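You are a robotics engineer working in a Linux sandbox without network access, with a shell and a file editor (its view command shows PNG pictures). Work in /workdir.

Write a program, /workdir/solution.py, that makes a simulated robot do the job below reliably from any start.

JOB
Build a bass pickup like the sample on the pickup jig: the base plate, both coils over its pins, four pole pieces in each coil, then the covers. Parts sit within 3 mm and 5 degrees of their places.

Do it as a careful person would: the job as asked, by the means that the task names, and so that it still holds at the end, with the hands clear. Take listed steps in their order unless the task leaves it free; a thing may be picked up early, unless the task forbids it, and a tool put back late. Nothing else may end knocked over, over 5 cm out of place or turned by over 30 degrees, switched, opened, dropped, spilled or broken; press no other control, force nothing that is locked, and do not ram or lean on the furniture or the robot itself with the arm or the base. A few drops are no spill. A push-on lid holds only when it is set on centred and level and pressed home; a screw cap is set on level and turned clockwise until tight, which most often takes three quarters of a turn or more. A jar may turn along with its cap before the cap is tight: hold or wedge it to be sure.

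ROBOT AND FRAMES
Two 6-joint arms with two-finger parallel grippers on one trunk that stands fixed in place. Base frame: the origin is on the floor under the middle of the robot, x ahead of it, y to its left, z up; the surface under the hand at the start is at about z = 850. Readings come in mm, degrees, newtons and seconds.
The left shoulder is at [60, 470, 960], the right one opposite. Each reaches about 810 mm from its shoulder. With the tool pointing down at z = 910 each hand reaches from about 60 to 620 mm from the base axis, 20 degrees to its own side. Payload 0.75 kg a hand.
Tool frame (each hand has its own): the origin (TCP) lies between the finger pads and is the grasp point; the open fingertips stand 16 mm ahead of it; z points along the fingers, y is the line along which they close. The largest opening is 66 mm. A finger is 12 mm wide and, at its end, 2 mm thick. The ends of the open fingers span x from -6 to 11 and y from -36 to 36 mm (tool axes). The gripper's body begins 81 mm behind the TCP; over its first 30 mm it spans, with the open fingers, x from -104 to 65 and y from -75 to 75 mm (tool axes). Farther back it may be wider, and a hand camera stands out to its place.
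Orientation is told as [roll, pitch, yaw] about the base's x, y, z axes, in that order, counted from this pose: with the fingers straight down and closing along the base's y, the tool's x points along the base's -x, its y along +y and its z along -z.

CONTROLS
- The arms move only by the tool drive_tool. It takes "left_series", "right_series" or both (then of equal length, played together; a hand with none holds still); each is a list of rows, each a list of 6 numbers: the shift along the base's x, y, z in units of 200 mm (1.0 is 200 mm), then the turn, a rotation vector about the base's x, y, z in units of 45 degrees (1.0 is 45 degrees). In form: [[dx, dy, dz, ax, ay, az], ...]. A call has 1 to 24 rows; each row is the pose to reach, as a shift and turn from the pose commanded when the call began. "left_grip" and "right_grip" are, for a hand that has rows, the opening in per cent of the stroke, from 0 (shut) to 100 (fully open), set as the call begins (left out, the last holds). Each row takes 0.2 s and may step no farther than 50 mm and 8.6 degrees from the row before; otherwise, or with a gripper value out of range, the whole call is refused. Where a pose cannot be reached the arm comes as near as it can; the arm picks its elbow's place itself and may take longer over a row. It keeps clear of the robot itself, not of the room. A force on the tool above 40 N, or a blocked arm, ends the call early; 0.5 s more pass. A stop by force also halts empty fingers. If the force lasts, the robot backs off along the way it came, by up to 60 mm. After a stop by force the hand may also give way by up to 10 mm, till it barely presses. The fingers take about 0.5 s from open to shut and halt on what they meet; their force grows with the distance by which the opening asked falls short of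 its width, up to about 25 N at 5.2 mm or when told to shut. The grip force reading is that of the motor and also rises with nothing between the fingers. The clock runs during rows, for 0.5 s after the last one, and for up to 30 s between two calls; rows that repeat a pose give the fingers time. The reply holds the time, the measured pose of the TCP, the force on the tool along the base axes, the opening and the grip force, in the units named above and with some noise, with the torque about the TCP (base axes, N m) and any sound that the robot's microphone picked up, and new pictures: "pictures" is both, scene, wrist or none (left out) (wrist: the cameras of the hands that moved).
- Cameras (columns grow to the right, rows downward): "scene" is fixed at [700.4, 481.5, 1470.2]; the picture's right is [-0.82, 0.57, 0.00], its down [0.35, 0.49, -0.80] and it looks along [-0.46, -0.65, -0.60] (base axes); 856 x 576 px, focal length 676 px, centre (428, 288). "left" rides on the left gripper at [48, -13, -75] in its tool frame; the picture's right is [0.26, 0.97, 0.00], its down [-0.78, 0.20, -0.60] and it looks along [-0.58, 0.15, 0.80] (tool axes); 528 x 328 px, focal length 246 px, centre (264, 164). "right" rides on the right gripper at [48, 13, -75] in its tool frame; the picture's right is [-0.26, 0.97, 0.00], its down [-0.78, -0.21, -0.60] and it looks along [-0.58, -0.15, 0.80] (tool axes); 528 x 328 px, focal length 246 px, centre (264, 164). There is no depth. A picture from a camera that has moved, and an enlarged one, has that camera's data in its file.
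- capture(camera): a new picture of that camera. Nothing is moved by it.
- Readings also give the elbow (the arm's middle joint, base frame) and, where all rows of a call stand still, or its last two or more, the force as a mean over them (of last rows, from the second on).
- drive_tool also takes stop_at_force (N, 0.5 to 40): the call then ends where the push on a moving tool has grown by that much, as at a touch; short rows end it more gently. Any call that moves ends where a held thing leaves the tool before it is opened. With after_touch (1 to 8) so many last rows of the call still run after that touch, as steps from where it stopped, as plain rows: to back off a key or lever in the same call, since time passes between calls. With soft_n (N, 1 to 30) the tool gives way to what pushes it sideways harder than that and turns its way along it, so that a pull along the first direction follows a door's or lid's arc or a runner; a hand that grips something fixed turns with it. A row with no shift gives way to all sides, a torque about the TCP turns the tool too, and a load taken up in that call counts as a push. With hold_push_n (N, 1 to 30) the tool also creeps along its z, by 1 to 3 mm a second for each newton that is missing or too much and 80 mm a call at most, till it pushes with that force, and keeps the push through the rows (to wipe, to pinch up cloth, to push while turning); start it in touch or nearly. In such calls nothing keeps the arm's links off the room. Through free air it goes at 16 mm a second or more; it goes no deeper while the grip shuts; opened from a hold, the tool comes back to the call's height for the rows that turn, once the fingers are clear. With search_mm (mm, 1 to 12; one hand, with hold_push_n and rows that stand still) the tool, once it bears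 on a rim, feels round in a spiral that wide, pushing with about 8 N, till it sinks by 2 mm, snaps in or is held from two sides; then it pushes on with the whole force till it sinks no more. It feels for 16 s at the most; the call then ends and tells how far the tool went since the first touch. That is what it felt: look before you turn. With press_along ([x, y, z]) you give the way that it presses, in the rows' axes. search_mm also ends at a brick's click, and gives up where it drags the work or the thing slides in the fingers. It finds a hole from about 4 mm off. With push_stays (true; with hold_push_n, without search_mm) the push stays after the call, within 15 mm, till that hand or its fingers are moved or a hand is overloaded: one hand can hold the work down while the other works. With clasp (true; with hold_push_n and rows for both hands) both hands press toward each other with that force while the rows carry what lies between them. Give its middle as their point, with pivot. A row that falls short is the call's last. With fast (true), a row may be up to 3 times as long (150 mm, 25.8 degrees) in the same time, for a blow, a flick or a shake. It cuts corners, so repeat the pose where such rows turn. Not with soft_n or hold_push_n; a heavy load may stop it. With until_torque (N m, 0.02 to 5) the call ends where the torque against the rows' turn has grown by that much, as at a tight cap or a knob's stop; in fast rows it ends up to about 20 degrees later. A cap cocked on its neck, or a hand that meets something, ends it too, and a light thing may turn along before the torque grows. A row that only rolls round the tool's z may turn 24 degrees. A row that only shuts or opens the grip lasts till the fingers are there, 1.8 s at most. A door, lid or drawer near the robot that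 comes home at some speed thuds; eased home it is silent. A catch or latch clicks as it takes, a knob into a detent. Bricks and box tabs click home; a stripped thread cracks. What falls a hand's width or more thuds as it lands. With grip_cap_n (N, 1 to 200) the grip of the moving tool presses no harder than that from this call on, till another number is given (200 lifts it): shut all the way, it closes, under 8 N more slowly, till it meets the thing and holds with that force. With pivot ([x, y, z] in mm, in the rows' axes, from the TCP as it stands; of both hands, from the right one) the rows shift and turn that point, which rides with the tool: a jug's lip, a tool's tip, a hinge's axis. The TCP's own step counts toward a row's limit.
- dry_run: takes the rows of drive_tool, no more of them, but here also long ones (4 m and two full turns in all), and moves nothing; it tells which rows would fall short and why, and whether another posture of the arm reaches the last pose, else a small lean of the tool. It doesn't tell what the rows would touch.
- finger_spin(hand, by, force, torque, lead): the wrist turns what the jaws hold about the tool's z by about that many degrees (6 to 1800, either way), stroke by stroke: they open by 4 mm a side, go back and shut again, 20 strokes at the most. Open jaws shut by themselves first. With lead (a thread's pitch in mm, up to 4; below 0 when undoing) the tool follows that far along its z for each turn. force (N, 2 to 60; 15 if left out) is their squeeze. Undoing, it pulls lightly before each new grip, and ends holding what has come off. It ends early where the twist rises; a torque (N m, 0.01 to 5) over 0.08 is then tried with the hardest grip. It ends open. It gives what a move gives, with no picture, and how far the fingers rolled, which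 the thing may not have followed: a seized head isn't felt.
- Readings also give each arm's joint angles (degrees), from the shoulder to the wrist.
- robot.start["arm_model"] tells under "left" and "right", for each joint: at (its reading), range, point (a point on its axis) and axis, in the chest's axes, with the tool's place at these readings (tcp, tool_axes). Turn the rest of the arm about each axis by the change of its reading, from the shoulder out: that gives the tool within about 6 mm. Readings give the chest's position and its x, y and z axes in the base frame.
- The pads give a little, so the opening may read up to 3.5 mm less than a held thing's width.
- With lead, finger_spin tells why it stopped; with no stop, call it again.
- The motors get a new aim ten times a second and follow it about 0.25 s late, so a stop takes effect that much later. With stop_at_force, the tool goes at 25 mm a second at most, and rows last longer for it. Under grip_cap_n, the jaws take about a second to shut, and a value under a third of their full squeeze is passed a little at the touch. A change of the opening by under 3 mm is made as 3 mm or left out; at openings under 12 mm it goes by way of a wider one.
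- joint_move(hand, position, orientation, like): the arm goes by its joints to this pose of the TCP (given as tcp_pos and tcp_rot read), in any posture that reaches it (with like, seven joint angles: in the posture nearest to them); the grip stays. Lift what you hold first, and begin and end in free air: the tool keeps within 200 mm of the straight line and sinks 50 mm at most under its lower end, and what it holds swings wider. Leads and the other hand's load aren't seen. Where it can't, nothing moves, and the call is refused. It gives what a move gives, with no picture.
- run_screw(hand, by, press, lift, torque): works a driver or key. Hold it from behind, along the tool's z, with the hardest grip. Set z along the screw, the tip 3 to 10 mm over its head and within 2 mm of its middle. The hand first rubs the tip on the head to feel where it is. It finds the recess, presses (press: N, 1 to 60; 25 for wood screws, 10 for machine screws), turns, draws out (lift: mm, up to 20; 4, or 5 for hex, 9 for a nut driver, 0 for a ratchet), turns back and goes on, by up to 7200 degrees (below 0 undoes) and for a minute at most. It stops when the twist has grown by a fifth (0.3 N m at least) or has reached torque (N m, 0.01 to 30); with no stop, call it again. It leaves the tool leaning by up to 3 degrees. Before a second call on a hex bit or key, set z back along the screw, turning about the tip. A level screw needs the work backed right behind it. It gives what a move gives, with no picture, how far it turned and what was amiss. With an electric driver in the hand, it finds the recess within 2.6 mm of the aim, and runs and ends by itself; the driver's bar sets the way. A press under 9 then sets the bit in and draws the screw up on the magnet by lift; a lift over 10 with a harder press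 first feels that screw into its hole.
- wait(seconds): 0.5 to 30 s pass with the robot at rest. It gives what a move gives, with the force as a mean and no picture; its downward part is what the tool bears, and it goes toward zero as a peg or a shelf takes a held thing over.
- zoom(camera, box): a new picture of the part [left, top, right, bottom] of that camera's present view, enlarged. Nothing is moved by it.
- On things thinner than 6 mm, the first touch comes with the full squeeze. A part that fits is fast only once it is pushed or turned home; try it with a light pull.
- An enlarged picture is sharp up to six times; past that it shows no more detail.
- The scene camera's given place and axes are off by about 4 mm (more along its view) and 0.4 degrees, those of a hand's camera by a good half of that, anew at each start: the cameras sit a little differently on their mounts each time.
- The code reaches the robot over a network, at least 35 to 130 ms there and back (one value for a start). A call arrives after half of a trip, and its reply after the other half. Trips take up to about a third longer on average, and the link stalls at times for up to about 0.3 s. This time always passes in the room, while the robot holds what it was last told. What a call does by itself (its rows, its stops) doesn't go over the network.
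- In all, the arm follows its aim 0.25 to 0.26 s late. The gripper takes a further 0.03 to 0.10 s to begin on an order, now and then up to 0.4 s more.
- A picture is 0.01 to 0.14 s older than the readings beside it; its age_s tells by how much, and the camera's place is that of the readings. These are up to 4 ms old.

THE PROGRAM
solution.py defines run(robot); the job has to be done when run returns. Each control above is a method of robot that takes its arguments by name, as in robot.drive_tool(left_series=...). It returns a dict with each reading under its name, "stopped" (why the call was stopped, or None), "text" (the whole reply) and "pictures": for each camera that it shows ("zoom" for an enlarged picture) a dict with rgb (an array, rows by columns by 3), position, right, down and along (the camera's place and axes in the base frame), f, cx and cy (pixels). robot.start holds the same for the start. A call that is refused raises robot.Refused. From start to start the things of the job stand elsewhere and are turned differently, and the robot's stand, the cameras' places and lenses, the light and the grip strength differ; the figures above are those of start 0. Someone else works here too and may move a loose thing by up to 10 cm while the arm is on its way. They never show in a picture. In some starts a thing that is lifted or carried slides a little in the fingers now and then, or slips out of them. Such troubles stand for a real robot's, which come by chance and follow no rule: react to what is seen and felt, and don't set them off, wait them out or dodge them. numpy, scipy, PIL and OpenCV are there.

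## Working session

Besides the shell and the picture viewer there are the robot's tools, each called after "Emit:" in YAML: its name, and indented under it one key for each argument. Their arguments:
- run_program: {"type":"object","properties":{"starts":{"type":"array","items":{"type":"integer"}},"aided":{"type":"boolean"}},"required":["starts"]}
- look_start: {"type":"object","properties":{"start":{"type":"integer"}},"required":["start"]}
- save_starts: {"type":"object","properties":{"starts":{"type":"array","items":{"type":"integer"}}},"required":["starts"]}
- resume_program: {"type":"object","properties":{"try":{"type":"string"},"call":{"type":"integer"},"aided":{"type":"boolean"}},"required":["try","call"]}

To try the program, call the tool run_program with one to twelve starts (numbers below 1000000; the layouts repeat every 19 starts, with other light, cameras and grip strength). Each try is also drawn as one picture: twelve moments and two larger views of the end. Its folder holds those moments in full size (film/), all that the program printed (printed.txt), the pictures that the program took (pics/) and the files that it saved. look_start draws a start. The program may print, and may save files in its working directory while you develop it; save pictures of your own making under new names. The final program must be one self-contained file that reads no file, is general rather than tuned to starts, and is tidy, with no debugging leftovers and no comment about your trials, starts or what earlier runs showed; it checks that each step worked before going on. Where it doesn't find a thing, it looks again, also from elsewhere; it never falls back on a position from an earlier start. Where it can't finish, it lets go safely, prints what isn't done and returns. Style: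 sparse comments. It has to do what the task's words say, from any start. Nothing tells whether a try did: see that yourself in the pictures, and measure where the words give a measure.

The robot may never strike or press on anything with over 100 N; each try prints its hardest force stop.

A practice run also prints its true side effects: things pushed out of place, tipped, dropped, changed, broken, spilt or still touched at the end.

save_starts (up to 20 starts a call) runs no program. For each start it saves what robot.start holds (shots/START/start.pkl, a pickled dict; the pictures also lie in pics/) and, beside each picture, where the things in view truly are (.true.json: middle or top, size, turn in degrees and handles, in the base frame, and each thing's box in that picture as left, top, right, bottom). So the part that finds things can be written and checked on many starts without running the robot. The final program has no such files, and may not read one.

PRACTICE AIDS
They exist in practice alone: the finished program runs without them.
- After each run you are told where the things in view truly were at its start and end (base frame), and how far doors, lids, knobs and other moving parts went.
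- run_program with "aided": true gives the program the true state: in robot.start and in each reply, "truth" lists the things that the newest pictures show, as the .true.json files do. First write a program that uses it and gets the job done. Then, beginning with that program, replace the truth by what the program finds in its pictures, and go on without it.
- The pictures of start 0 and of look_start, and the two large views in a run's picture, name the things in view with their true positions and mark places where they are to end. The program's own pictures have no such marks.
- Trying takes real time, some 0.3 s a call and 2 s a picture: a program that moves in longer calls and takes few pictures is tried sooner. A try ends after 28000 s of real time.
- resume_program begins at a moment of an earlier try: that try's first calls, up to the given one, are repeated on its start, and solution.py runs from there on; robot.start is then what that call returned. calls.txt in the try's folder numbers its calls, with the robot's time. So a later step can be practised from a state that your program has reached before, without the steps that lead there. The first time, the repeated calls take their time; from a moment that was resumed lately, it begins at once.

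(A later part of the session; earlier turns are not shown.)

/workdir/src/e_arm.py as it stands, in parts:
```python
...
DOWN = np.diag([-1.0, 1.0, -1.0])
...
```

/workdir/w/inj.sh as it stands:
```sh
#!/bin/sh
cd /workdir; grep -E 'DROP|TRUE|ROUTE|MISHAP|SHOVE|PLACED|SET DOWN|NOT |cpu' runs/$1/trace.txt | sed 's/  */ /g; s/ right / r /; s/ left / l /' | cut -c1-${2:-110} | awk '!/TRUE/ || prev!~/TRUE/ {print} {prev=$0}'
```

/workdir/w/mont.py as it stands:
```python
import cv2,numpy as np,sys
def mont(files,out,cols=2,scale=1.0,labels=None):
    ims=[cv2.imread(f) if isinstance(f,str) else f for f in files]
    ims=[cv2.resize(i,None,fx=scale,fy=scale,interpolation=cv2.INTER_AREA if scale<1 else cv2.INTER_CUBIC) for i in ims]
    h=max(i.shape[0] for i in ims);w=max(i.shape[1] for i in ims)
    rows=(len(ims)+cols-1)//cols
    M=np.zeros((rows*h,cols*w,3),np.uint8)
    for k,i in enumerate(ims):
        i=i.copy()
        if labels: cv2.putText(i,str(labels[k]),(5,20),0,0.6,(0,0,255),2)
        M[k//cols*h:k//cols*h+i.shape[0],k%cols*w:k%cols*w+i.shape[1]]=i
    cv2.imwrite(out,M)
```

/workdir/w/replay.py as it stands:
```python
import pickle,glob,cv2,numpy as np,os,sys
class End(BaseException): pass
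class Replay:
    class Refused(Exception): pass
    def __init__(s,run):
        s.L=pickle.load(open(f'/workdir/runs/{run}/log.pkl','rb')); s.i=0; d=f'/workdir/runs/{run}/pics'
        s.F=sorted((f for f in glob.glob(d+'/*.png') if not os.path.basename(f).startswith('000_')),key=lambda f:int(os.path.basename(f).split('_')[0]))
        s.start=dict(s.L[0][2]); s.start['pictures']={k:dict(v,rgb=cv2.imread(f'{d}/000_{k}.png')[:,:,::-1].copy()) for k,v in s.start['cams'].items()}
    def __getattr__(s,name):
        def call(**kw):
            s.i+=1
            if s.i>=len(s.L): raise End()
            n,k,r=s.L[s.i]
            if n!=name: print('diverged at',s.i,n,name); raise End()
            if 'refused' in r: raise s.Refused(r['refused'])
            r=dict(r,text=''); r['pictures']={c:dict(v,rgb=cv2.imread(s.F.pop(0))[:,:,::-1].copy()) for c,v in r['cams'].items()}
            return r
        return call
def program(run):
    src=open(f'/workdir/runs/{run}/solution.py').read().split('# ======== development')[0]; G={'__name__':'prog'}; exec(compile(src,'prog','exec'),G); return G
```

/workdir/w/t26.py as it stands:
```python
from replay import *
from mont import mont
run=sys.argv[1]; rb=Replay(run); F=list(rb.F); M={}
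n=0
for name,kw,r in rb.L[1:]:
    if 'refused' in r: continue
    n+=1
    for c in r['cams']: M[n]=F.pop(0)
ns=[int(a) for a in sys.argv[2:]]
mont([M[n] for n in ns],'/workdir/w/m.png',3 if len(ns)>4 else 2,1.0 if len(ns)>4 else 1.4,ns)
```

Emit:
run_program:
  starts: [54,55,56,58,59,62,63,64,67,68]
  aided: true

```text
start 54: the program ran to its end; ended at 723 s after 545 calls; force stops 0; side effects: none; picture: runs/018_start54/film.png
truly, at the start (base frame, mm): base plate middle [412.0, -36.0, 867.0], turned -92.0 degrees; pickup coil middle [470.0, -418.0, 857.0], turned -56.0 degrees; pickup cover middle [377.0, -473.0, 858.0], turned 114.0 degrees; pole piece middle [527.0, 124.0, 859.0], turned -94.0 degrees; pole piece middle [482.0, -33.0, 859.0], turned -98.0 degrees; pole piece middle [443.0, 66.0, 859.0], turned -79.0 degrees; pole piece middle [525.0, -97.0, 867.0], turned -104.0 degrees; pickup coil middle [384.0, -557.0, 857.0], turned -25.0 degrees; pickup cover middle [562.0, -405.0, 858.0], turned 64.0 degrees; pole piece middle [544.0, 70.0, 859.0], turned 36.0 degrees; pole piece middle [478.0, 36.0, 859.0], turned -69.0 degrees; pole piece middle [346.0, -38.0, 859.0], turned -32.0 degrees; pole piece middle [564.0, -106.0, 867.0], turned -104.0 degrees; plate rest middle [412.0, -36.0, 856.0], turned -92.0 degrees; sample pickup middle [561.0, -250.0, 877.0], turned -90.0 degrees; pole piece holder middle [558.0, -43.0, 857.0], turned -104.0 degrees
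truly, at the end (base frame, mm): base plate middle [435.0, -250.0, 875.0], turned -90.0 degrees; pickup coil middle [419.0, -280.0, 881.0], turned 90.0 degrees; pickup cover middle [419.0, -280.0, 882.0], turned -90.0 degrees; pole piece middle [527.0, 124.0, 859.0], turned -94.0 degrees; pole piece middle [452.0, -238.0, 883.0], turned -52.0 degrees; pole piece middle [443.0, 66.0, 859.0], turned -79.0 degrees; pole piece middle [508.0, -148.0, 854.0], turned -154.0 degrees; pickup coil middle [452.0, -220.0, 881.0], turned 91.0 degrees; pickup cover middle [452.0, -219.0, 882.0], turned 91.0 degrees; pole piece middle [544.0, 70.0, 859.0], turned 36.0 degrees; pole piece middle [478.0, 36.0, 859.0], turned -69.0 degrees; pole piece middle [452.0, -226.0, 883.0], turned -2.0 degrees; pole piece middle [512.0, -191.0, 854.0], turned -122.0 degrees; sample pickup middle [561.0, -250.0, 877.0], turned -90.0 degrees
truly, parts that move: workbox handle turns from 0 (shut) to 72 (open) degrees: -0 at the start, -0 to -0 on the way, -0 at the end; test button slides from 0 (shut) to 4 (open) mm: -0 at the start, -0 to -0 on the way, -0 at the end
Trying again: the plate is not in the fingers
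Trying again: the coil is not in the fingers
Trying again: the pole is not in the fingers
Trying again: the pole is not in the fingers
Trying again: the cover is not in the fingers
Trying again: the cover is not in the fingers
Not done: 6 of 8 pole parts are not in place.

start 55: the program ran to its end; ended at 1347 s after 733 calls; force stops 0; side effects: none; picture: runs/018_start55/film.png
truly, at the start (base frame, mm): base plate middle [341.0, -2.0, 867.0], turned -98.0 degrees; pickup coil middle [524.0, -392.0, 857.0], turned 151.0 degrees; pickup cover middle [377.0, -436.0, 858.0], turned -2.0 degrees; pole piece middle [321.0, 163.0, 859.0], turned -37.0 degrees; pole piece middle [353.0, 106.0, 859.0], turned -25.0 degrees; pole piece middle [407.0, 23.0, 859.0], turned -8.0 degrees; pole piece middle [455.0, -45.0, 867.0], turned -90.0 degrees; pickup coil middle [323.0, -322.0, 857.0], turned -102.0 degrees; pickup cover middle [439.0, -367.0, 858.0], turned 107.0 degrees; pole piece middle [276.0, 35.0, 859.0], turned 33.0 degrees; pole piece middle [467.0, 175.0, 859.0], turned 140.0 degrees; pole piece middle [518.0, 40.0, 859.0], turned 134.0 degrees; pole piece middle [495.0, -45.0, 867.0], turned -90.0 degrees; plate rest middle [341.0, -2.0, 856.0], turned -98.0 degrees; sample pickup middle [511.0, -200.0, 877.0], turned -90.0 degrees; pole piece holder middle [475.0, 15.0, 857.0], turned -90.0 degrees
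truly, at the end (base frame, mm): base plate middle [385.0, -200.0, 875.0], turned 90.0 degrees; pickup coil middle [402.0, -170.0, 881.0], turned -90.0 degrees; pickup cover middle [402.0, -170.0, 882.0], turned 90.0 degrees; pole piece middle [321.0, 163.0, 859.0], turned -37.0 degrees; pole piece middle [353.0, 106.0, 859.0], turned -25.0 degrees; pole piece middle [402.0, -188.0, 883.0], turned 19.0 degrees; pole piece middle [441.0, -89.0, 854.0], turned 51.0 degrees; pickup coil middle [368.0, -230.0, 881.0], turned 90.0 degrees; pickup cover middle [369.0, -230.0, 882.0], turned 90.0 degrees; pole piece middle [276.0, 35.0, 859.0], turned 33.0 degrees; pole piece middle [467.0, 175.0, 859.0], turned 140.0 degrees; pole piece middle [402.0, -176.0, 883.0], turned 1.0 degrees; pole piece middle [454.0, -133.0, 854.0], turned -152.0 degrees; sample pickup middle [511.0, -200.0, 877.0], turned -90.0 degrees
truly, parts that move: workbox handle turns from 0 (shut) to 72 (open) degrees: -0 at the start, -0 to -0 on the way, -0 at the end
Trying again: the plate is not in the fingers
Trying again: the coil is not in the fingers
Trying again: the pole is not in the fingers
Trying again: the pole is not in the fingers
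Trying again: the cover is not in the fingers
Trying again: the cover is not in the fingers
Not done: 6 of 8 pole parts are not in place.

start 56: the program ran to its end; ended at 1319 s after 832 calls; force stops 0; side effects: none; picture: runs/018_start56/film.png
truly, at the start (base frame, mm): base plate middle [304.0, 154.0, 867.0], turned -90.0 degrees; pickup coil middle [352.0, -307.0, 857.0], turned -41.0 degrees; pickup cover middle [449.0, -292.0, 858.0], turned 90.0 degrees; pole piece middle [374.0, 208.0, 859.0], turned -73.0 degrees; pole piece middle [367.0, 108.0, 859.0], turned -124.0 degrees; pole piece middle [321.0, 296.0, 859.0], turned -14.0 degrees; pole piece middle [410.0, 49.0, 867.0], turned -91.0 degrees; pickup coil middle [264.0, -307.0, 857.0], turned 61.0 degrees; pickup cover middle [328.0, -401.0, 858.0], turned 6.0 degrees; pole piece middle [360.0, 289.0, 859.0], turned -141.0 degrees; pole piece middle [443.0, 258.0, 859.0], turned 48.0 degrees; pole piece middle [388.0, 122.0, 859.0], turned -143.0 degrees; pole piece middle [450.0, 48.0, 867.0], turned -91.0 degrees; sample pickup middle [461.0, -100.0, 877.0], turned -90.0 degrees; plate rest middle [304.0, 154.0, 856.0], turned -90.0 degrees; pole piece holder middle [431.0, 108.0, 857.0], turned -91.0 degrees
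truly, at the end (base frame, mm): base plate middle [335.0, -100.0, 875.0], turned -90.0 degrees; pickup coil middle [352.0, -70.0, 881.0], turned 90.0 degrees; pickup cover middle [318.0, -130.0, 882.0], turned 90.0 degrees; pole piece middle [374.0, 208.0, 859.0], turned -73.0 degrees; pole piece middle [318.0, -148.0, 883.0], turned -95.0 degrees; pole piece middle [420.0, -39.0, 860.0], turned -89.0 degrees; pickup coil middle [317.0, -130.0, 881.0], turned 90.0 degrees; pickup cover middle [352.0, -70.0, 882.0], turned 90.0 degrees; pole piece middle [360.0, 289.0, 859.0], turned -141.0 degrees; pole piece middle [443.0, 258.0, 859.0], turned 48.0 degrees; pole piece middle [318.0, -136.0, 883.0], turned 80.0 degrees; pole piece middle [375.0, -205.0, 854.0], turned 36.0 degrees; plate rest middle [304.0, 154.0, 856.0], turned -90.0 degrees; nine-volt battery middle [585.0, -265.0, 874.0], turned -117.0 degrees
truly, parts that move: workbox handle turns from 0 (shut) to 72 (open) degrees: -0 at the start, -0 to -0 on the way, -0 at the end; test button slides from 0 (shut) to 4 (open) mm: -0 at the start, -0 to -0 on the way, -0 at the end
Trying again: the coil is not in the fingers
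Trying again: the pole is not in the fingers
Trying again: the pole is not in the fingers
Trying again: the cover is not in the fingers
Trying again: the cover is not in the fingers
Not done: 6 of 8 pole parts are not in place.

start 58: the program ran to its end; ended at 1934 s after 1497 calls; force stops 0; side effects: none; picture: runs/018_start58/film.png
truly, at the start (base frame, mm): base plate middle [428.0, 43.0, 867.0], turned -97.0 degrees; pickup coil middle [369.0, -295.0, 857.0], turned -129.0 degrees; pickup cover middle [393.0, -408.0, 858.0], turned 127.0 degrees; pole piece middle [471.0, 217.0, 859.0], turned 13.0 degrees; pole piece middle [431.0, 175.0, 859.0], turned 65.0 degrees; pole piece middle [401.0, 187.0, 859.0], turned -149.0 degrees; pole piece middle [505.0, 5.0, 867.0], turned -90.0 degrees; pickup coil middle [499.0, -371.0, 857.0], turned -76.0 degrees; pickup cover middle [611.0, -318.0, 858.0], turned 163.0 degrees; pole piece middle [376.0, 216.0, 859.0], turned -65.0 degrees; pole piece middle [484.0, 178.0, 859.0], turned -27.0 degrees; pole piece middle [545.0, 45.0, 867.0], turned -90.0 degrees; pole piece middle [545.0, 5.0, 867.0], turned -90.0 degrees; plate rest middle [428.0, 43.0, 856.0], turned -97.0 degrees; pole piece holder middle [525.0, 65.0, 857.0], turned -90.0 degrees; sample pickup middle [561.0, -150.0, 877.0], turned -90.0 degrees
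truly, at the end (base frame, mm): base plate middle [435.0, -150.0, 875.0], turned -90.0 degrees; pickup coil middle [453.0, -120.0, 881.0], turned -90.0 degrees; pickup cover middle [418.0, -180.0, 882.0], turned 90.0 degrees; pole piece middle [471.0, 217.0, 859.0], turned 13.0 degrees; pole piece middle [368.0, -52.0, 859.0], turned 46.0 degrees; pole piece middle [373.0, 17.0, 859.0], turned 120.0 degrees; pole piece middle [419.0, -197.0, 883.0], turned -138.0 degrees; pickup coil middle [419.0, -180.0, 881.0], turned 90.0 degrees; pickup cover middle [453.0, -120.0, 882.0], turned -90.0 degrees; pole piece middle [416.0, -295.0, 859.0], turned -103.0 degrees; pole piece middle [369.0, -6.0, 859.0], turned -46.0 degrees; pole piece middle [514.0, -293.0, 859.0], turned -150.0 degrees; pole piece middle [458.0, -327.0, 859.0], turned -149.0 degrees
Trying again: the coil is not in the fingers
Trying again: the pole is not in the fingers
Trying again: the pole is not where it was put
Trying again: the pole does not go home
Trying again: the pole does not go home
Trying again: the pole does not go home
Trying again: the pole does not go home
Trying again: the pole does not go home
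Trying again: the cover is not in the fingers
Trying again: the cover is not in the fingers
Not done: 8 of 8 pole parts are not in place.

start 59: the program ran to its end; ended at 951 s after 642 calls; force stops 0; side effects: none; picture: runs/018_start59/film.png
truly, at the start (base frame, mm): base plate middle [310.0, 115.0, 867.0], turned -90.0 degrees; pickup coil middle [328.0, -339.0, 857.0], turned -41.0 degrees; pickup cover middle [453.0, -294.0, 858.0], turned 53.0 degrees; pole piece middle [365.0, 119.0, 859.0], turned -49.0 degrees; pole piece middle [328.0, 245.0, 859.0], turned -160.0 degrees; pole piece middle [455.0, 248.0, 859.0], turned -99.0 degrees; pole piece middle [413.0, 45.0, 867.0], turned -99.0 degrees; pickup coil middle [279.0, -409.0, 857.0], turned -30.0 degrees; pickup cover middle [254.0, -290.0, 858.0], turned -98.0 degrees; pole piece middle [274.0, 242.0, 859.0], turned -76.0 degrees; pole piece middle [402.0, 228.0, 859.0], turned 43.0 degrees; pole piece middle [373.0, 161.0, 859.0], turned 87.0 degrees; pole piece middle [453.0, 39.0, 867.0], turned -99.0 degrees; plate rest middle [310.0, 115.0, 856.0], turned -90.0 degrees; sample pickup middle [461.0, -100.0, 877.0], turned -90.0 degrees; pole piece holder middle [442.0, 101.0, 857.0], turned -99.0 degrees
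truly, at the end (base frame, mm): base plate middle [335.0, -100.0, 875.0], turned -90.0 degrees; pickup coil middle [318.0, -130.0, 881.0], turned 90.0 degrees; pickup cover middle [318.0, -130.0, 882.0], turned 91.0 degrees; pole piece middle [351.0, -88.0, 883.0], turned -18.0 degrees; pole piece middle [328.0, 245.0, 859.0], turned -160.0 degrees; pole piece middle [455.0, 248.0, 859.0], turned -99.0 degrees; pole piece middle [407.0, 15.0, 854.0], turned 170.0 degrees; pickup coil middle [351.0, -71.0, 881.0], turned 90.0 degrees; pickup cover middle [352.0, -70.0, 882.0], turned 90.0 degrees; pole piece middle [274.0, 242.0, 859.0], turned -76.0 degrees; pole piece middle [402.0, 228.0, 859.0], turned 43.0 degrees; pole piece middle [351.0, -76.0, 883.0], turned -136.0 degrees; pole piece middle [398.0, -58.0, 854.0], turned -73.0 degrees; guitar pick middle [562.0, 355.0, 851.0], turned -90.0 degrees; guitar pick middle [548.0, 308.0, 851.0], turned -53.0 degrees; plate rest middle [310.0, 115.0, 856.0], turned -90.0 degrees
truly, parts that move: workbox handle turns from 0 (shut) to 72 (open) degrees: -0 at the start, -0 to -0 on the way, -0 at the end; front workbox catch turns from 0 (shut) to 180 (open) degrees: 0 at the start, 0 to 0 on the way, 0 at the end; test button slides from 0 (shut) to 4 (open) mm: -0 at the start, -0 to -0 on the way, -0 at the end
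Trying again: the plate is not in the fingers
Trying again: the coil is not in the fingers
Trying again: the pole is not in the fingers
Trying again: the pole is not in the fingers
Trying again: the cover is not in the fingers
Trying again: the cover is not in the fingers
Not done: 6 of 8 pole parts are not in place.

start 62: the program ran to its end; ended at 673 s after 480 calls; force stops 0; side effects: none; picture: runs/018_start62/film.png
truly, at the start (base frame, mm): base plate middle [312.0, 11.0, 867.0], turned -90.0 degrees; pickup coil middle [499.0, -371.0, 857.0], turned -18.0 degrees; pickup cover middle [328.0, -428.0, 858.0], turned 121.0 degrees; pole piece middle [250.0, 101.0, 859.0], turned 83.0 degrees; pole piece middle [267.0, 142.0, 859.0], turned 55.0 degrees; pole piece middle [242.0, 40.0, 859.0], turned 4.0 degrees; pole piece middle [414.0, -50.0, 867.0], turned -87.0 degrees; pickup coil middle [422.0, -410.0, 857.0], turned 128.0 degrees; pickup cover middle [295.0, -331.0, 858.0], turned -97.0 degrees; pole piece middle [338.0, 151.0, 859.0], turned 158.0 degrees; pole piece middle [368.0, 4.0, 859.0], turned -102.0 degrees; pole piece middle [381.0, 141.0, 859.0], turned -98.0 degrees; pole piece middle [454.0, -48.0, 867.0], turned -87.0 degrees; plate rest middle [312.0, 11.0, 856.0], turned -90.0 degrees; pole piece holder middle [431.0, 11.0, 857.0], turned -87.0 degrees; sample pickup middle [461.0, -200.0, 877.0], turned -90.0 degrees
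truly, at the end (base frame, mm): base plate middle [335.0, -200.0, 875.0], turned -90.0 degrees; pickup coil middle [318.0, -230.0, 881.0], turned -90.0 degrees; pickup cover middle [318.0, -229.0, 882.0], turned -90.0 degrees; pole piece middle [250.0, 101.0, 859.0], turned 83.0 degrees; pole piece middle [267.0, 142.0, 859.0], turned 55.0 degrees; pole piece middle [416.0, -55.0, 868.0], turned -42.0 degrees; pickup coil middle [352.0, -170.0, 881.0], turned -90.0 degrees; pickup cover middle [351.0, -170.0, 882.0], turned -90.0 degrees; pole piece middle [338.0, 151.0, 859.0], turned 158.0 degrees; pole piece middle [352.0, -188.0, 883.0], turned -72.0 degrees; pole piece middle [381.0, 141.0, 859.0], turned -98.0 degrees; pole piece middle [401.0, -134.0, 854.0], turned -90.0 degrees; nine-volt battery middle [585.0, -365.0, 874.0], turned -117.0 degrees; sample pickup middle [461.0, -200.0, 877.0], turned -90.0 degrees
truly, parts that move: workbox handle turns from 0 (shut) to 72 (open) degrees: -0 at the start, -0 to -0 on the way, -0 at the end
Trying again: the plate is not in the fingers
Trying again: the coil is not in the fingers
Trying again: the pole is not in the fingers
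Trying again: the pole is not in the fingers
Trying again: the cover is not in the fingers
Trying again: the cover is not in the fingers
Not done: 6 of 8 pole parts are not in place.

start 63: the program ran to its end; ended at 2668 s after 1392 calls; force stops 0; side effects: none; picture: runs/018_start63/film.png
truly, at the start (base frame, mm): base plate middle [418.0, 108.0, 867.0], turned -91.0 degrees; pickup coil middle [575.0, -249.0, 857.0], turned 97.0 degrees; pickup cover middle [357.0, -52.0, 858.0], turned 111.0 degrees; pole piece middle [360.0, 134.0, 859.0], turned 139.0 degrees; pole piece middle [445.0, 230.0, 859.0], turned -139.0 degrees; pole piece middle [568.0, 139.0, 859.0], turned -55.0 degrees; pole piece middle [505.0, 55.0, 867.0], turned -90.0 degrees; pickup coil middle [486.0, -369.0, 857.0], turned 54.0 degrees; pickup cover middle [467.0, -274.0, 858.0], turned 98.0 degrees; pole piece middle [538.0, 257.0, 859.0], turned -68.0 degrees; pole piece middle [429.0, 283.0, 859.0], turned 150.0 degrees; pole piece middle [545.0, 95.0, 867.0], turned -90.0 degrees; pole piece middle [545.0, 55.0, 867.0], turned -90.0 degrees; plate rest middle [418.0, 108.0, 856.0], turned -91.0 degrees; pole piece holder middle [525.0, 115.0, 857.0], turned -90.0 degrees; sample pickup middle [561.0, -100.0, 877.0], turned -90.0 degrees
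truly, at the end (base frame, mm): base plate middle [435.0, -100.0, 875.0], turned -90.0 degrees; pickup coil middle [452.0, -70.0, 881.0], turned 90.0 degrees; pickup cover middle [418.0, -131.0, 882.0], turned -90.0 degrees; pole piece middle [360.0, 134.0, 859.0], turned 139.0 degrees; pole piece middle [445.0, 230.0, 859.0], turned -139.0 degrees; pole piece middle [568.0, 139.0, 859.0], turned -55.0 degrees; pole piece middle [379.0, -99.0, 854.0], turned -74.0 degrees; pickup coil middle [418.0, -130.0, 881.0], turned 90.0 degrees; pickup cover middle [467.0, -274.0, 858.0], turned 98.0 degrees; pole piece middle [538.0, 257.0, 859.0], turned -68.0 degrees; pole piece middle [429.0, 283.0, 859.0], turned 150.0 degrees; pole piece middle [417.0, -137.0, 883.0], turned 90.0 degrees; pole piece middle [418.0, -148.0, 883.0], turned -75.0 degrees
truly, parts that move: test button slides from 0 (shut) to 4 (open) mm: -0 at the start, -0 to -0 on the way, -0 at the end
Trying again: the plate is not in the fingers
Trying again: the coil is not in the fingers
Trying again: the pole is not in the fingers
Trying again: the pole is not in the fingers
Trying again: the cover is not in the fingers
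Trying again: the cover cannot be put there as it is held
Trying again: the cover cannot be put there as it is held
Trying again: the cover cannot be put there as it is held
Trying again: the cover is not in the fingers
Stopped: a cover does not get to its place
Not done: 1 of 2 cover parts are not in place.
Not done: 6 of 8 pole parts are not in place.

start 64: the program ran to its end; ended at 1054 s after 675 calls; force stops 0; side effects: none; picture: runs/018_start64/film.png
truly, at the start (base frame, mm): base plate middle [295.0, 61.0, 867.0], turned -86.0 degrees; pickup coil middle [270.0, -321.0, 857.0], turned -60.0 degrees; pickup cover middle [493.0, -307.0, 858.0], turned -87.0 degrees; pole piece middle [356.0, 81.0, 859.0], turned 63.0 degrees; pole piece middle [405.0, 246.0, 859.0], turned 73.0 degrees; pole piece middle [405.0, 45.0, 867.0], turned -90.0 degrees; pole piece middle [405.0, 5.0, 867.0], turned -90.0 degrees; pickup coil middle [371.0, -393.0, 857.0], turned -112.0 degrees; pickup cover middle [434.0, -400.0, 858.0], turned 105.0 degrees; pole piece middle [406.0, 180.0, 859.0], turned -111.0 degrees; pole piece middle [331.0, 167.0, 859.0], turned 177.0 degrees; pole piece middle [339.0, 198.0, 859.0], turned -180.0 degrees; pole piece middle [445.0, 5.0, 867.0], turned -90.0 degrees; plate rest middle [295.0, 61.0, 856.0], turned -86.0 degrees; sample pickup middle [461.0, -150.0, 877.0], turned -90.0 degrees; pole piece holder middle [425.0, 65.0, 857.0], turned -90.0 degrees
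truly, at the end (base frame, mm): base plate middle [335.0, -150.0, 875.0], turned 90.0 degrees; pickup coil middle [318.0, -180.0, 881.0], turned 90.0 degrees; pickup cover middle [352.0, -120.0, 882.0], turned 90.0 degrees; pole piece middle [356.0, 81.0, 859.0], turned 63.0 degrees; pole piece middle [405.0, 246.0, 859.0], turned 73.0 degrees; pole piece middle [351.0, -127.0, 883.0], turned -45.0 degrees; pole piece middle [400.0, -63.0, 854.0], turned -87.0 degrees; pickup coil middle [352.0, -120.0, 881.0], turned -90.0 degrees; pickup cover middle [319.0, -181.0, 882.0], turned -90.0 degrees; pole piece middle [406.0, 180.0, 859.0], turned -111.0 degrees; pole piece middle [331.0, 167.0, 859.0], turned 177.0 degrees; pole piece middle [339.0, 198.0, 859.0], turned -180.0 degrees; pole piece middle [352.0, -139.0, 883.0], turned -46.0 degrees; nine-volt battery middle [585.0, -315.0, 874.0], turned -117.0 degrees; sample pickup middle [461.0, -150.0, 877.0], turned -90.0 degrees
truly, parts that move: front workbox catch turns from 0 (shut) to 180 (open) degrees: 0 at the start, 0 to 0 on the way, 0 at the end; test button slides from 0 (shut) to 4 (open) mm: -0 at the start, -0 to -0 on the way, -0 at the end
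Trying again: the plate is not in the fingers
Trying again: the coil is not in the fingers
Trying again: the pole is not in the fingers
Trying again: the pole is not in the fingers
Trying again: the cover is not in the fingers
Trying again: the cover is not in the fingers
Not done: 6 of 8 pole parts are not in place.

start 67: the program ran to its end; ended at 1642 s after 812 calls; force stops 0; side effects: none; picture: runs/018_start67/film.png
truly, at the start (base frame, mm): base plate middle [331.0, -8.0, 867.0], turned -90.0 degrees; pickup coil middle [268.0, -291.0, 857.0], turned -56.0 degrees; pickup cover middle [362.0, -351.0, 858.0], turned -162.0 degrees; pole piece middle [271.0, 115.0, 859.0], turned -105.0 degrees; pole piece middle [405.0, 88.0, 859.0], turned 92.0 degrees; pole piece middle [373.0, 140.0, 859.0], turned -32.0 degrees; pole piece middle [409.0, -43.0, 867.0], turned -99.0 degrees; pickup coil middle [393.0, -469.0, 857.0], turned -112.0 degrees; pickup cover middle [320.0, -476.0, 858.0], turned 79.0 degrees; pole piece middle [275.0, 172.0, 859.0], turned 123.0 degrees; pole piece middle [259.0, 81.0, 859.0], turned -29.0 degrees; pole piece middle [264.0, 1.0, 859.0], turned -84.0 degrees; pole piece middle [448.0, -49.0, 867.0], turned -99.0 degrees; plate rest middle [331.0, -8.0, 856.0], turned -90.0 degrees; pole piece holder middle [437.0, 13.0, 857.0], turned -99.0 degrees; sample pickup middle [461.0, -200.0, 877.0], turned -90.0 degrees
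truly, at the end (base frame, mm): base plate middle [335.0, -200.0, 875.0], turned 90.0 degrees; pickup coil middle [277.0, -161.0, 857.0], turned -90.0 degrees; pickup cover middle [352.0, -170.0, 882.0], turned -90.0 degrees; pole piece middle [271.0, 115.0, 859.0], turned -105.0 degrees; pole piece middle [352.0, -176.0, 883.0], turned 107.0 degrees; pole piece middle [373.0, 140.0, 859.0], turned -32.0 degrees; pole piece middle [397.0, -118.0, 854.0], turned -90.0 degrees; pickup coil middle [352.0, -170.0, 881.0], turned -90.0 degrees; pickup cover middle [320.0, -476.0, 858.0], turned 79.0 degrees; pole piece middle [275.0, 172.0, 859.0], turned 123.0 degrees; pole piece middle [259.0, 81.0, 859.0], turned -29.0 degrees; pole piece middle [352.0, -188.0, 883.0], turned -50.0 degrees; pole piece middle [397.0, -136.0, 854.0], turned 178.0 degrees; nine-volt battery middle [585.0, -365.0, 874.0], turned -117.0 degrees; sample pickup middle [462.0, -200.0, 877.0], turned -90.0 degrees; spare pickup middle [618.0, -468.0, 859.0], turned -70.0 degrees
truly, parts that move: workbox handle turns from 0 (shut) to 72 (open) degrees: -0 at the start, -0 to -0 on the way, -0 at the end; test button slides from 0 (shut) to 4 (open) mm: -0 at the start, -0 to -0 on the way, -0 at the end
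Trying again: the coil is not in the fingers
Trying again: the pole is not in the fingers
Trying again: the pole is not in the fingers
Trying again: the cover is not in the fingers
Trying again: the cover is not in the fingers
Not done: 1 of 2 coil parts are not in place.
Not done: 1 of 2 cover parts are not in place.
Not done: 6 of 8 pole parts are not in place.

start 68: the program ran to its end; ended at 1590 s after 832 calls; force stops 0; side effects: none; picture: runs/018_start68/film.png
truly, at the start (base frame, mm): base plate middle [332.0, 174.0, 867.0], turned -84.0 degrees; pickup coil middle [254.0, -123.0, 857.0], turned 38.0 degrees; pickup cover middle [518.0, -208.0, 858.0], turned 172.0 degrees; pole piece middle [459.0, 266.0, 859.0], turned 179.0 degrees; pole piece middle [430.0, 337.0, 859.0], turned 85.0 degrees; pole piece middle [377.0, 306.0, 859.0], turned -8.0 degrees; pole piece middle [415.0, 92.0, 867.0], turned -86.0 degrees; pickup coil middle [265.0, -265.0, 857.0], turned 109.0 degrees; pickup cover middle [393.0, -249.0, 858.0], turned -126.0 degrees; pole piece middle [350.0, 337.0, 859.0], turned 122.0 degrees; pole piece middle [261.0, 167.0, 859.0], turned 127.0 degrees; pole piece middle [315.0, 286.0, 859.0], turned 16.0 degrees; pole piece middle [454.0, 95.0, 867.0], turned -86.0 degrees; sample pickup middle [461.0, -50.0, 877.0], turned -90.0 degrees; plate rest middle [332.0, 174.0, 856.0], turned -84.0 degrees; guitar pick middle [548.0, 358.0, 851.0], turned -53.0 degrees
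truly, at the end (base frame, mm): base plate middle [335.0, -50.0, 875.0], turned -90.0 degrees; pickup coil middle [352.0, -19.0, 881.0], turned -90.0 degrees; pickup cover middle [410.0, -78.0, 863.0], turned -90.0 degrees; pole piece middle [459.0, 266.0, 859.0], turned 179.0 degrees; pole piece middle [430.0, 337.0, 859.0], turned 85.0 degrees; pole piece middle [377.0, 306.0, 859.0], turned -8.0 degrees; pole piece middle [351.0, -1.0, 883.0], turned -133.0 degrees; pickup coil middle [319.0, -80.0, 881.0], turned 90.0 degrees; pickup cover middle [479.0, -217.0, 858.0], turned -101.0 degrees; pole piece middle [350.0, 337.0, 859.0], turned 122.0 degrees; pole piece middle [261.0, 167.0, 859.0], turned 127.0 degrees; pole piece middle [315.0, 286.0, 859.0], turned 16.0 degrees; pole piece middle [352.0, -14.0, 883.0], turned 137.0 degrees; plate rest middle [332.0, 174.0, 856.0], turned -84.0 degrees; pole piece holder middle [430.0, 154.0, 857.0], turned -87.0 degrees; guitar pick middle [546.0, 227.0, 851.0], turned 21.0 degrees
Trying again: the plate is not in the fingers
Trying again: the coil is not in the fingers
Trying again: the pole is not in the fingers
Trying again: the pole is not in the fingers
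Trying again: the cover is not in the fingers
Trying again: the cover is not where it was
Trying again: the cover is not where it was
Trying again: the cover is not where it was
Trying again: the cover is not where it was
Trying again: the cover is not where it was
Trying again: the cover is not where it was
Stopped: the cover is not in the fingers
Not done: 2 of 2 cover parts are not in place.
Not done: 6 of 8 pole parts are not in place.
```

```bash
cd /workdir; cat > w/short.sh <<'EOF'
#!/bin/sh
# one line per run: event letters
cd /workdir; for d in runs/$1_start*; do printf "%s: " ${d##*start}; grep -E 'DROP|MISHAP|SHOVE|PLACED|SET DOWN|NOT |cpu' $d/trace.txt | grep -v 'not in the fingers' | sed -E 's/^\[([0-9]+) [0-9]+s\] /\1 /; s/ (\[|path|wall).*//; s/MISHAP the [a-z]+ /!/; s/PLACED /+/; s/SET DOWN /_/; s/DROP /v/; s/SHOVE.*/S/; s/NOT PICKED/np/' | cut -c1-22 | tr '\n' ';' ; echo; done
EOF
chmod +x w/short.sh; w/short.sh 018
```

```text
54: 55 vplate;106 +plate;125 vcoil;170 +coil;170 S;191 S;248 +coil;269 vpole;295 vpole;393 +pole;425 +pole;442 vcover;465 vcover;506 +cover;543 +cover;545 cpu 242;
55: 53 vplate;64 np;104 +plate;126 vcoil;169 +coil;169 S;193 S;250 +coil;268 vpole;294 vpole;338 +pole;374 _pole;408 +pole;425 vcover;449 vcover;498 +cover;498 S;527 S;554 S;581 S;731 +cover;733 cpu 842;
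56: 115 NOT SEATED plate;128 +plate;147 vcoil;208 +coil;208 S;266 +coil;286 vpole;378 _pole;397 vpole;480 +pole;509 _pole;548 +pole;565 vcover;669 vcover;792 +cover;830 +cover;832 cpu 668;
58: 74 +plate;93 vcoil;146 +coil;146 S;176 S;200 S;218 S;277 +coil;307 _pole;326 vpole;354 vpole;366 !is not where it w;442 _pole;543 !does not go home;559 _pole;592 _pole;693 !does not go home;709 _pole;743 _pole;844 !does not go home;885 _pole;986 !does not go home;1028 _pole;1128 !does not go home;1169 _pole;1270 !does not go home;1270 MISHAP GAVE UP po;1286 _pole;1311 vcover;1338 vcover;1461 +cover;1495 +cover;1497 cpu 566;
59: 53 vplate;106 +plate;127 vcoil;185 +coil;185 S;209 S;230 S;289 +coil;307 vpole;337 vpole;382 +pole;424 +pole;442 vcover;466 vcover;602 +cover;640 +cover;642 cpu 436;
62: 52 vplate;104 +plate;127 vcoil;176 +coil;176 S;232 +coil;252 vpole;281 vpole;327 +pole;359 +pole;377 vcover;401 vcover;443 +cover;478 +cover;480 cpu 257;
63: 57 vplate;101 +plate;123 vcoil;172 +coil;172 S;197 S;218 S;239 S;261 S;280 S;301 S;322 S;345 S;402 +coil;433 _pole;452 vpole;479 vpole;515 _pole;554 +pole;585 _pole;626 +pole;643 vcover;932 !cannot be put the;959 !cannot be put the;1198 !cannot be put th;1350 vcover;1389 +cover;1389 MISHAP a cover do;1391 cpu 1443;
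64: 69 vplate;120 +plate;139 vcoil;192 +coil;192 S;215 S;272 +coil;291 vpole;318 vpole;390 +pole;395 np;424 _pole;458 +pole;477 vcover;508 vcover;633 +cover;673 +cover;675 cpu 513;
67: 78 +plate;97 vcoil;144 +coil;144 S;164 S;186 S;206 S;224 S;245 S;265 S;283 S;306 S;326 S;345 S;367 S;385 S;403 S;425 S;444 S;465 S;485 S;498 MISHAP a coil does;498 MISHAP GAVE UP coi;517 vpole;547 vpole;649 +pole;679 _pole;720 +pole;741 vcover;766 vcover;810 +cover;812 cpu 1084;
68: 92 +plate;147 +coil;184 +coil;203 vpole;230 vpole;282 +pole;319 +pole;339 vcover;373 !is not where it w;414 !is not where it w;480 np;486 !is not where it w;557 !is not where it w;642 !is not where it w;718 np;728 !is not where it w;803 np;807 np;828 vcover;831 cpu 879;
```

```bash
cd /workdir; awk -F'[][ ]' '$2>=349 && $2<=385' runs/018_start58/trace.txt | grep -v '      move' | cut -c1-150 | head -40; ls runs/018_start58/v03[567]*
```

```text
[351 563s] picked [1.4 0.  9.5] yaw -179.8 tilt 179.9
[354 566s] DROP pole path [ 421. -197.  927.]
[355 567s] MISHAP the pole is not in the fingers
[357 571s]     grip r 15.0 -> 15.4
[362 575s]    match jig q 0.65 n 47 chi 1 [ 0.2  0.  -0.2] [ 0.  -0.1  0. ]
[362 575s]    match plate q 0.55 n 51 chi 1 [-0.1  0.1 -0. ] [-0.   0.   0.1]
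[362 575s]    match coil q 0.56 n 108 chi 1 [0.1 0.1 0. ] [-0.   0.   0.1]
[362 575s]    match pole q 0.12 n 38 chi 2 [-0.1  0.6 -0. ] [-0. -0. -0.]
[362 575s]    match pole+ q 0.22 n 38 chi 201 [-0.3  1.6  0.6] [-2.1 -0.9 -0. ]
[364 578s]     grip r 66.0 -> 66.0
[366 579s]    match jig q 0.66 n 58 chi 2 [ 0.3 -0.  -0. ] [-0.   0.  -0.1]
[366 579s]    match plate q 0.54 n 74 chi 1 [-0.1  0.1  0.1] [0. 0. 0.]
[366 579s]    match coil q 0.58 n 140 chi 4 [0.2 0.1 0.1] [ 0.  0. -0.]
[366 579s]    match coil q 0.66 n 35 chi 2 [-0.2  0.1  0.2] [ 0. -0.  0.]
[366 579s]    match pole q 0.17 n 38 chi 8 [-0.2  1.2 -0. ] [-0. -0. -0.]
[366 579s]    match pole+ q 0.24 n 38 chi 139 [ 0.5  1.8 -0.1] [-0.6  1.6 -0. ]
[366 579s] MISHAP the pole is not where it was put
[366 579s] SEARCH pole [ 419.64 -195.38  882.73]
[366 579s] EXAMINE pole [ 420. -195.  860.] 50 -35
[369 583s]    match jig q 0.63 n 104 chi 0 [0.3 0.1 0. ] [-0. -0.  0.]
[369 583s]    match plate q 0.50 n 97 chi 2 [ 0.1 -0.1  0.1] [ 0.   0.  -0.1]
[369 583s]    match coil q 0.54 n 158 chi 1 [-0.   0.   0.1] [-0.1 -0.  -0. ]
[369 583s]    match coil q 0.62 n 37 chi 0 [0.1 0.  0. ] [ 0.  0. -0.]
[369 583s]   detect pole (396,-229,17 t89)0.24 (423,-238,17 t89)0.21 (405,-236,17 t89)0.16 (394,-231,21 t0)0.13 hints 2
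[369 583s]   TRUE [414.0, -193.0, 892.0] yaw -163.0 tilt 89
[369 583s] EXAMINE pole [ 397. -230.  867.] 25 0
[372 588s]    match jig q 0.56 n 51 chi 1 [-0.4  0.1 -0.2] [ 0.   0.1 -0. ]
[372 588s]    match plate q 0.56 n 52 chi 3 [-0.2 -0.2 -0. ] [ 0. -0. -0.]
[372 588s]    match coil q 0.53 n 41 chi 1 [-0.  -0.1  0.1] [-0. -0. -0.]
[372 588s]   detect pole (397,-231,17 t89)0.15 (397,-231,17 t89)0.14 (394,-211,16 t89)0.14 (394,-211,16 t89)0.11 hints 0
[372 588s]   TRUE [414.0, -193.0, 892.0] yaw -163.0 tilt 89
[382 592s]   detect pole (621,-211,9 t0)0.17 (629,-238,9 t0)0.16 (506,8,17 t0)0.16 (660,-82,9 t0)0.16 (667,68,9 t0)0.15 (621,-195,9 t0)0.15 (505,48,17
[382 592s]   detect pole (547,131,18 t27)0.19 (505,131,18 t27)0.19 (621,-211,9 t0)0.17 (629,-238,9 t0)0.16 (692,78,4 t89)0.16 (506,8,17 t0)0.16 (660,-
runs/018_start58/v0362.jpg
runs/018_start58/v0366.jpg
runs/018_start58/v0369.jpg
runs/018_start58/v0372.jpg
```

```bash
cd /workdir; grep -E 'TRUE|ROUTE|MISHAP|BLOCKED' runs/018_start58/trace.txt | awk -F'[][ ]' '$2>=372 && $2<=560' | cut -c1-130 | awk '!/TRUE/ || prev!~/TRUE/ {print} {prev=$0}' | head -24; ls runs/018_start58/ | grep -E 'v0(45|46|47|48|49|5[0-4])'  | tr '\n' ' '
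```

```text
[372 588s]   TRUE [414.0, -193.0, 892.0] yaw -163.0 tilt 89
[412 694s] ROUTE pole [546.4   9.2 858. ] yaw 90.1 tilt 0.0 cost 6.5 left spot [372. -36. 850.] yaw 90.2 tilt 0.0
[442 754s] ROUTE pole [372.3 -36.2 850. ] yaw -59.8 tilt 0.0 cost 0.1 right goal [ 419.7 -195.1  873.3] yaw 90.5 tilt 0.1
[476 790s]     BLOCKED [6.7 3.5] 11.9
[489 802s]     BLOCKED [6.7 3.2] 14.3
[502 814s]     BLOCKED [5.  3.5] 12.5
[515 826s]     BLOCKED [2.9 6.8] 17.8
[528 837s]     BLOCKED [5.  2.5] 11.9
[541 849s]     BLOCKED [2.4 6.2] 14.1
[543 851s] MISHAP the pole does not go home
v0452.jpg v0465.jpg v0470.jpg v0483.jpg v0496.jpg v0509.jpg v0522.jpg v0535.jpg v0548.jpg 
```

```bash
cd /workdir; python3 w/t26.py 018_start58 366 369 465 470
```

```text
(no output)
```

View /workdir/w/m.png

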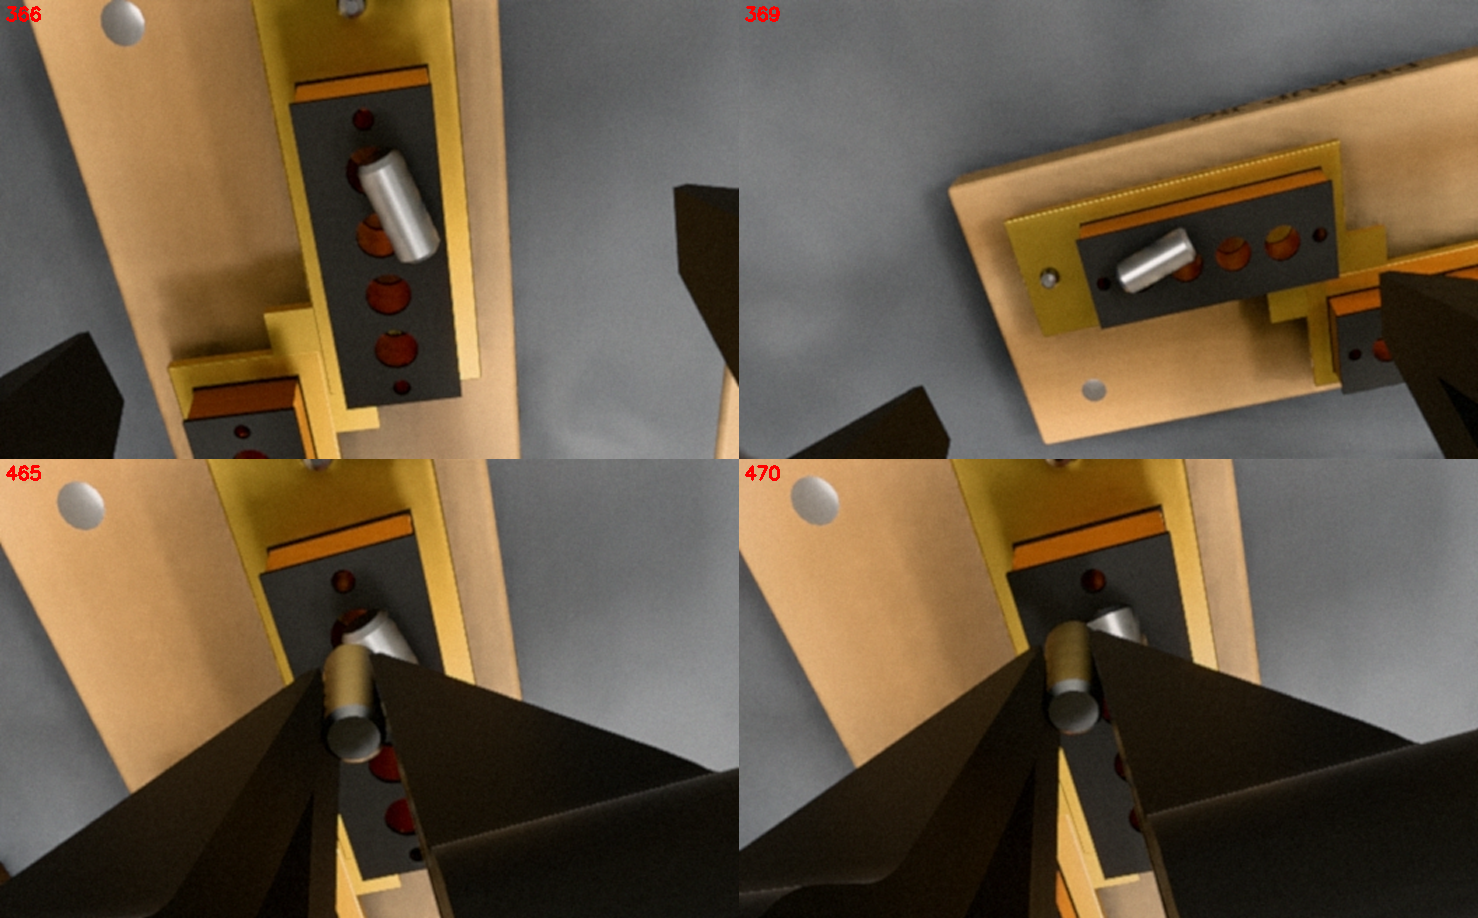

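```bash
cd /workdir; w/inj.sh 018_start63 112 | awk -F'[][ ]' '$2>=643' | cut -c1-112 | head -44
```

```text
[643 966s] DROP cover path [358. -53. 923.]
[644 967s] MISHAP the cover is not in the fingers
[649 972s] TRUE [377.0, -32.0, 868.0] yaw 161.0 tilt 164
[655 1021s] ROUTE cover [374.7 -32. 876.7] yaw 161.0 tilt 163.7 cost 12.7 r spot [350.3 -17.8 884. ] yaw 0.0 til
[690 1079s] TRUE [356.0, -12.0, 884.0] yaw 44.0 tilt 90
[696 1129s] ROUTE cover [361.6 -5.9 884. ] yaw 177.9 tilt 90.0 cost 11.0 r spot [ 532. -252. 850.] yaw 135.3 til
[731 1190s] TRUE [531.0, -253.0, 858.0] yaw -45.0 tilt 180
[737 1235s] ROUTE cover [ 532.4 -251.3 866.3] yaw 135.6 tilt 180.0 cost 11.0 r spot [350.3 -17.8 884. ] yaw 0.0 
[774 1296s] TRUE [359.0, -13.0, 884.0] yaw -135.0 tilt 90
[780 1351s] ROUTE cover [365. -6.9 884.1] yaw 85.9 tilt 90.0 cost 11.0 r spot [ 532. -252. 850.] yaw 135.3 tilt 
[816 1409s] TRUE [531.0, -252.0, 858.0] yaw -45.0 tilt 180
[822 1461s] ROUTE cover [ 532. -251. 866.2] yaw 135.3 tilt 180.0 cost 11.0 r spot [350.3 -17.8 884. ] yaw 0.0 ti
[860 1530s] TRUE [358.0, -12.0, 884.0] yaw -135.0 tilt 90
[866 1586s] ROUTE cover [363.9 -6.2 884.2] yaw 99.5 tilt 90.2 cost 11.0 r spot [ 532. -252. 850.] yaw 135.3 tilt
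[903 1649s] TRUE [531.0, -252.0, 858.0] yaw -44.0 tilt 180
[909 1700s] ROUTE cover [ 532.1 -250.9 866.3] yaw 135.9 tilt 180.0 cost 11.0 r spot [350.3 -17.8 884. ] yaw 0.0 
[932 1754s] MISHAP the cover cannot be put there as it is held
[945 1769s] ROUTE cover [ 532. -250.8 866.3] yaw 135.8 tilt 179.9 cost 11.0 r spot [350.3 -17.8 884. ] yaw 0.0 t
[959 1785s] MISHAP the cover cannot be put there as it is held
[966 1791s] ROUTE cover [ 531.1 -251.4 866.2] yaw 136.8 tilt 179.8 cost 11.0 r spot [350.3 -17.8 884. ] yaw 0.0 
[1002 1830s] TRUE [358.0, -12.0, 884.0] yaw -136.0 tilt 90
[1008 1884s] ROUTE cover [363.7 -6.6 884. ] yaw 144.7 tilt 90.0 cost 11.0 r spot [ 532. -252. 850.] yaw 135.3 ti
[1045 1945s] TRUE [530.0, -252.0, 858.0] yaw -45.0 tilt 180
[1051 1996s] ROUTE cover [ 531.8 -251.1 866.3] yaw 135.0 tilt 180.0 cost 11.0 r spot [350.3 -17.8 884. ] yaw 0.0
[1089 2059s] TRUE [359.0, -12.0, 884.0] yaw -135.0 tilt 90
[1095 2108s] ROUTE cover [364.8 -6.3 884.1] yaw 179.8 tilt 90.0 cost 12.2 r spot [ 532. -252. 850.] yaw 135.3 ti
[1129 2162s] TRUE [531.0, -253.0, 858.0] yaw -45.0 tilt 180
[1135 2209s] ROUTE cover [ 532.7 -251.4 866.2] yaw -44.5 tilt 180.0 cost 11.0 r spot [350.3 -17.8 884. ] yaw 0.0
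[1172 2274s] TRUE [358.0, -11.0, 884.0] yaw -135.0 tilt 90
[1178 2323s] ROUTE cover [363.9 -5.3 884. ] yaw 78.8 tilt 90.0 cost 11.0 r spot [ 532. -252. 850.] yaw 135.3 til
[1198 2367s] MISHAP the cover cannot be put there as it is held
[1211 2383s] ROUTE cover [363.8 -5.4 884. ] yaw 92.2 tilt 90.0 cost 11.0 r spot [ 532. -252. 850.] yaw 135.3 til
[1246 2418s] TRUE [531.0, -253.0, 859.0] yaw -45.0 tilt 180
[1252 2467s] ROUTE cover [ 532.4 -251.6 866.3] yaw -45.0 tilt 180.0 cost 11.0 r spot [350.3 -17.8 884. ] yaw 0.0
[1289 2527s] TRUE [359.0, -10.0, 884.0] yaw -135.0 tilt 90
[1292 2551s] ROUTE cover [353. -16.7 884. ] yaw 47.7 tilt 90.0 cost 4.1 l spot [356. -12. 850.] yaw 90.3 tilt 0.
[1330 2610s] TRUE [357.0, -12.0, 858.0] yaw -89.0 tilt 0
[1330 2610s] ROUTE cover [357. -11.8 850.1] yaw 91.1 tilt 0.0 cost 0.2 r goal [ 418.3 -129.9 873.6] yaw 90.2 til
[1350 2629s] DROP cover path [365. -25. 924.]
[1351 2630s] MISHAP the cover is not in the fingers
[1356 2635s] TRUE [368.0, -28.0, 858.0] yaw -94.0 tilt 0
[1356 2635s] ROUTE cover [367.2 -28.1 850.1] yaw 86.1 tilt 0.0 cost 2.1 r goal [ 418.3 -129.9 873.6] yaw 90.2 ti
[1389 2664s] PLACED cover [0.29 0.08]
[1389 2664s] MISHAP a cover does not get to its place
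```

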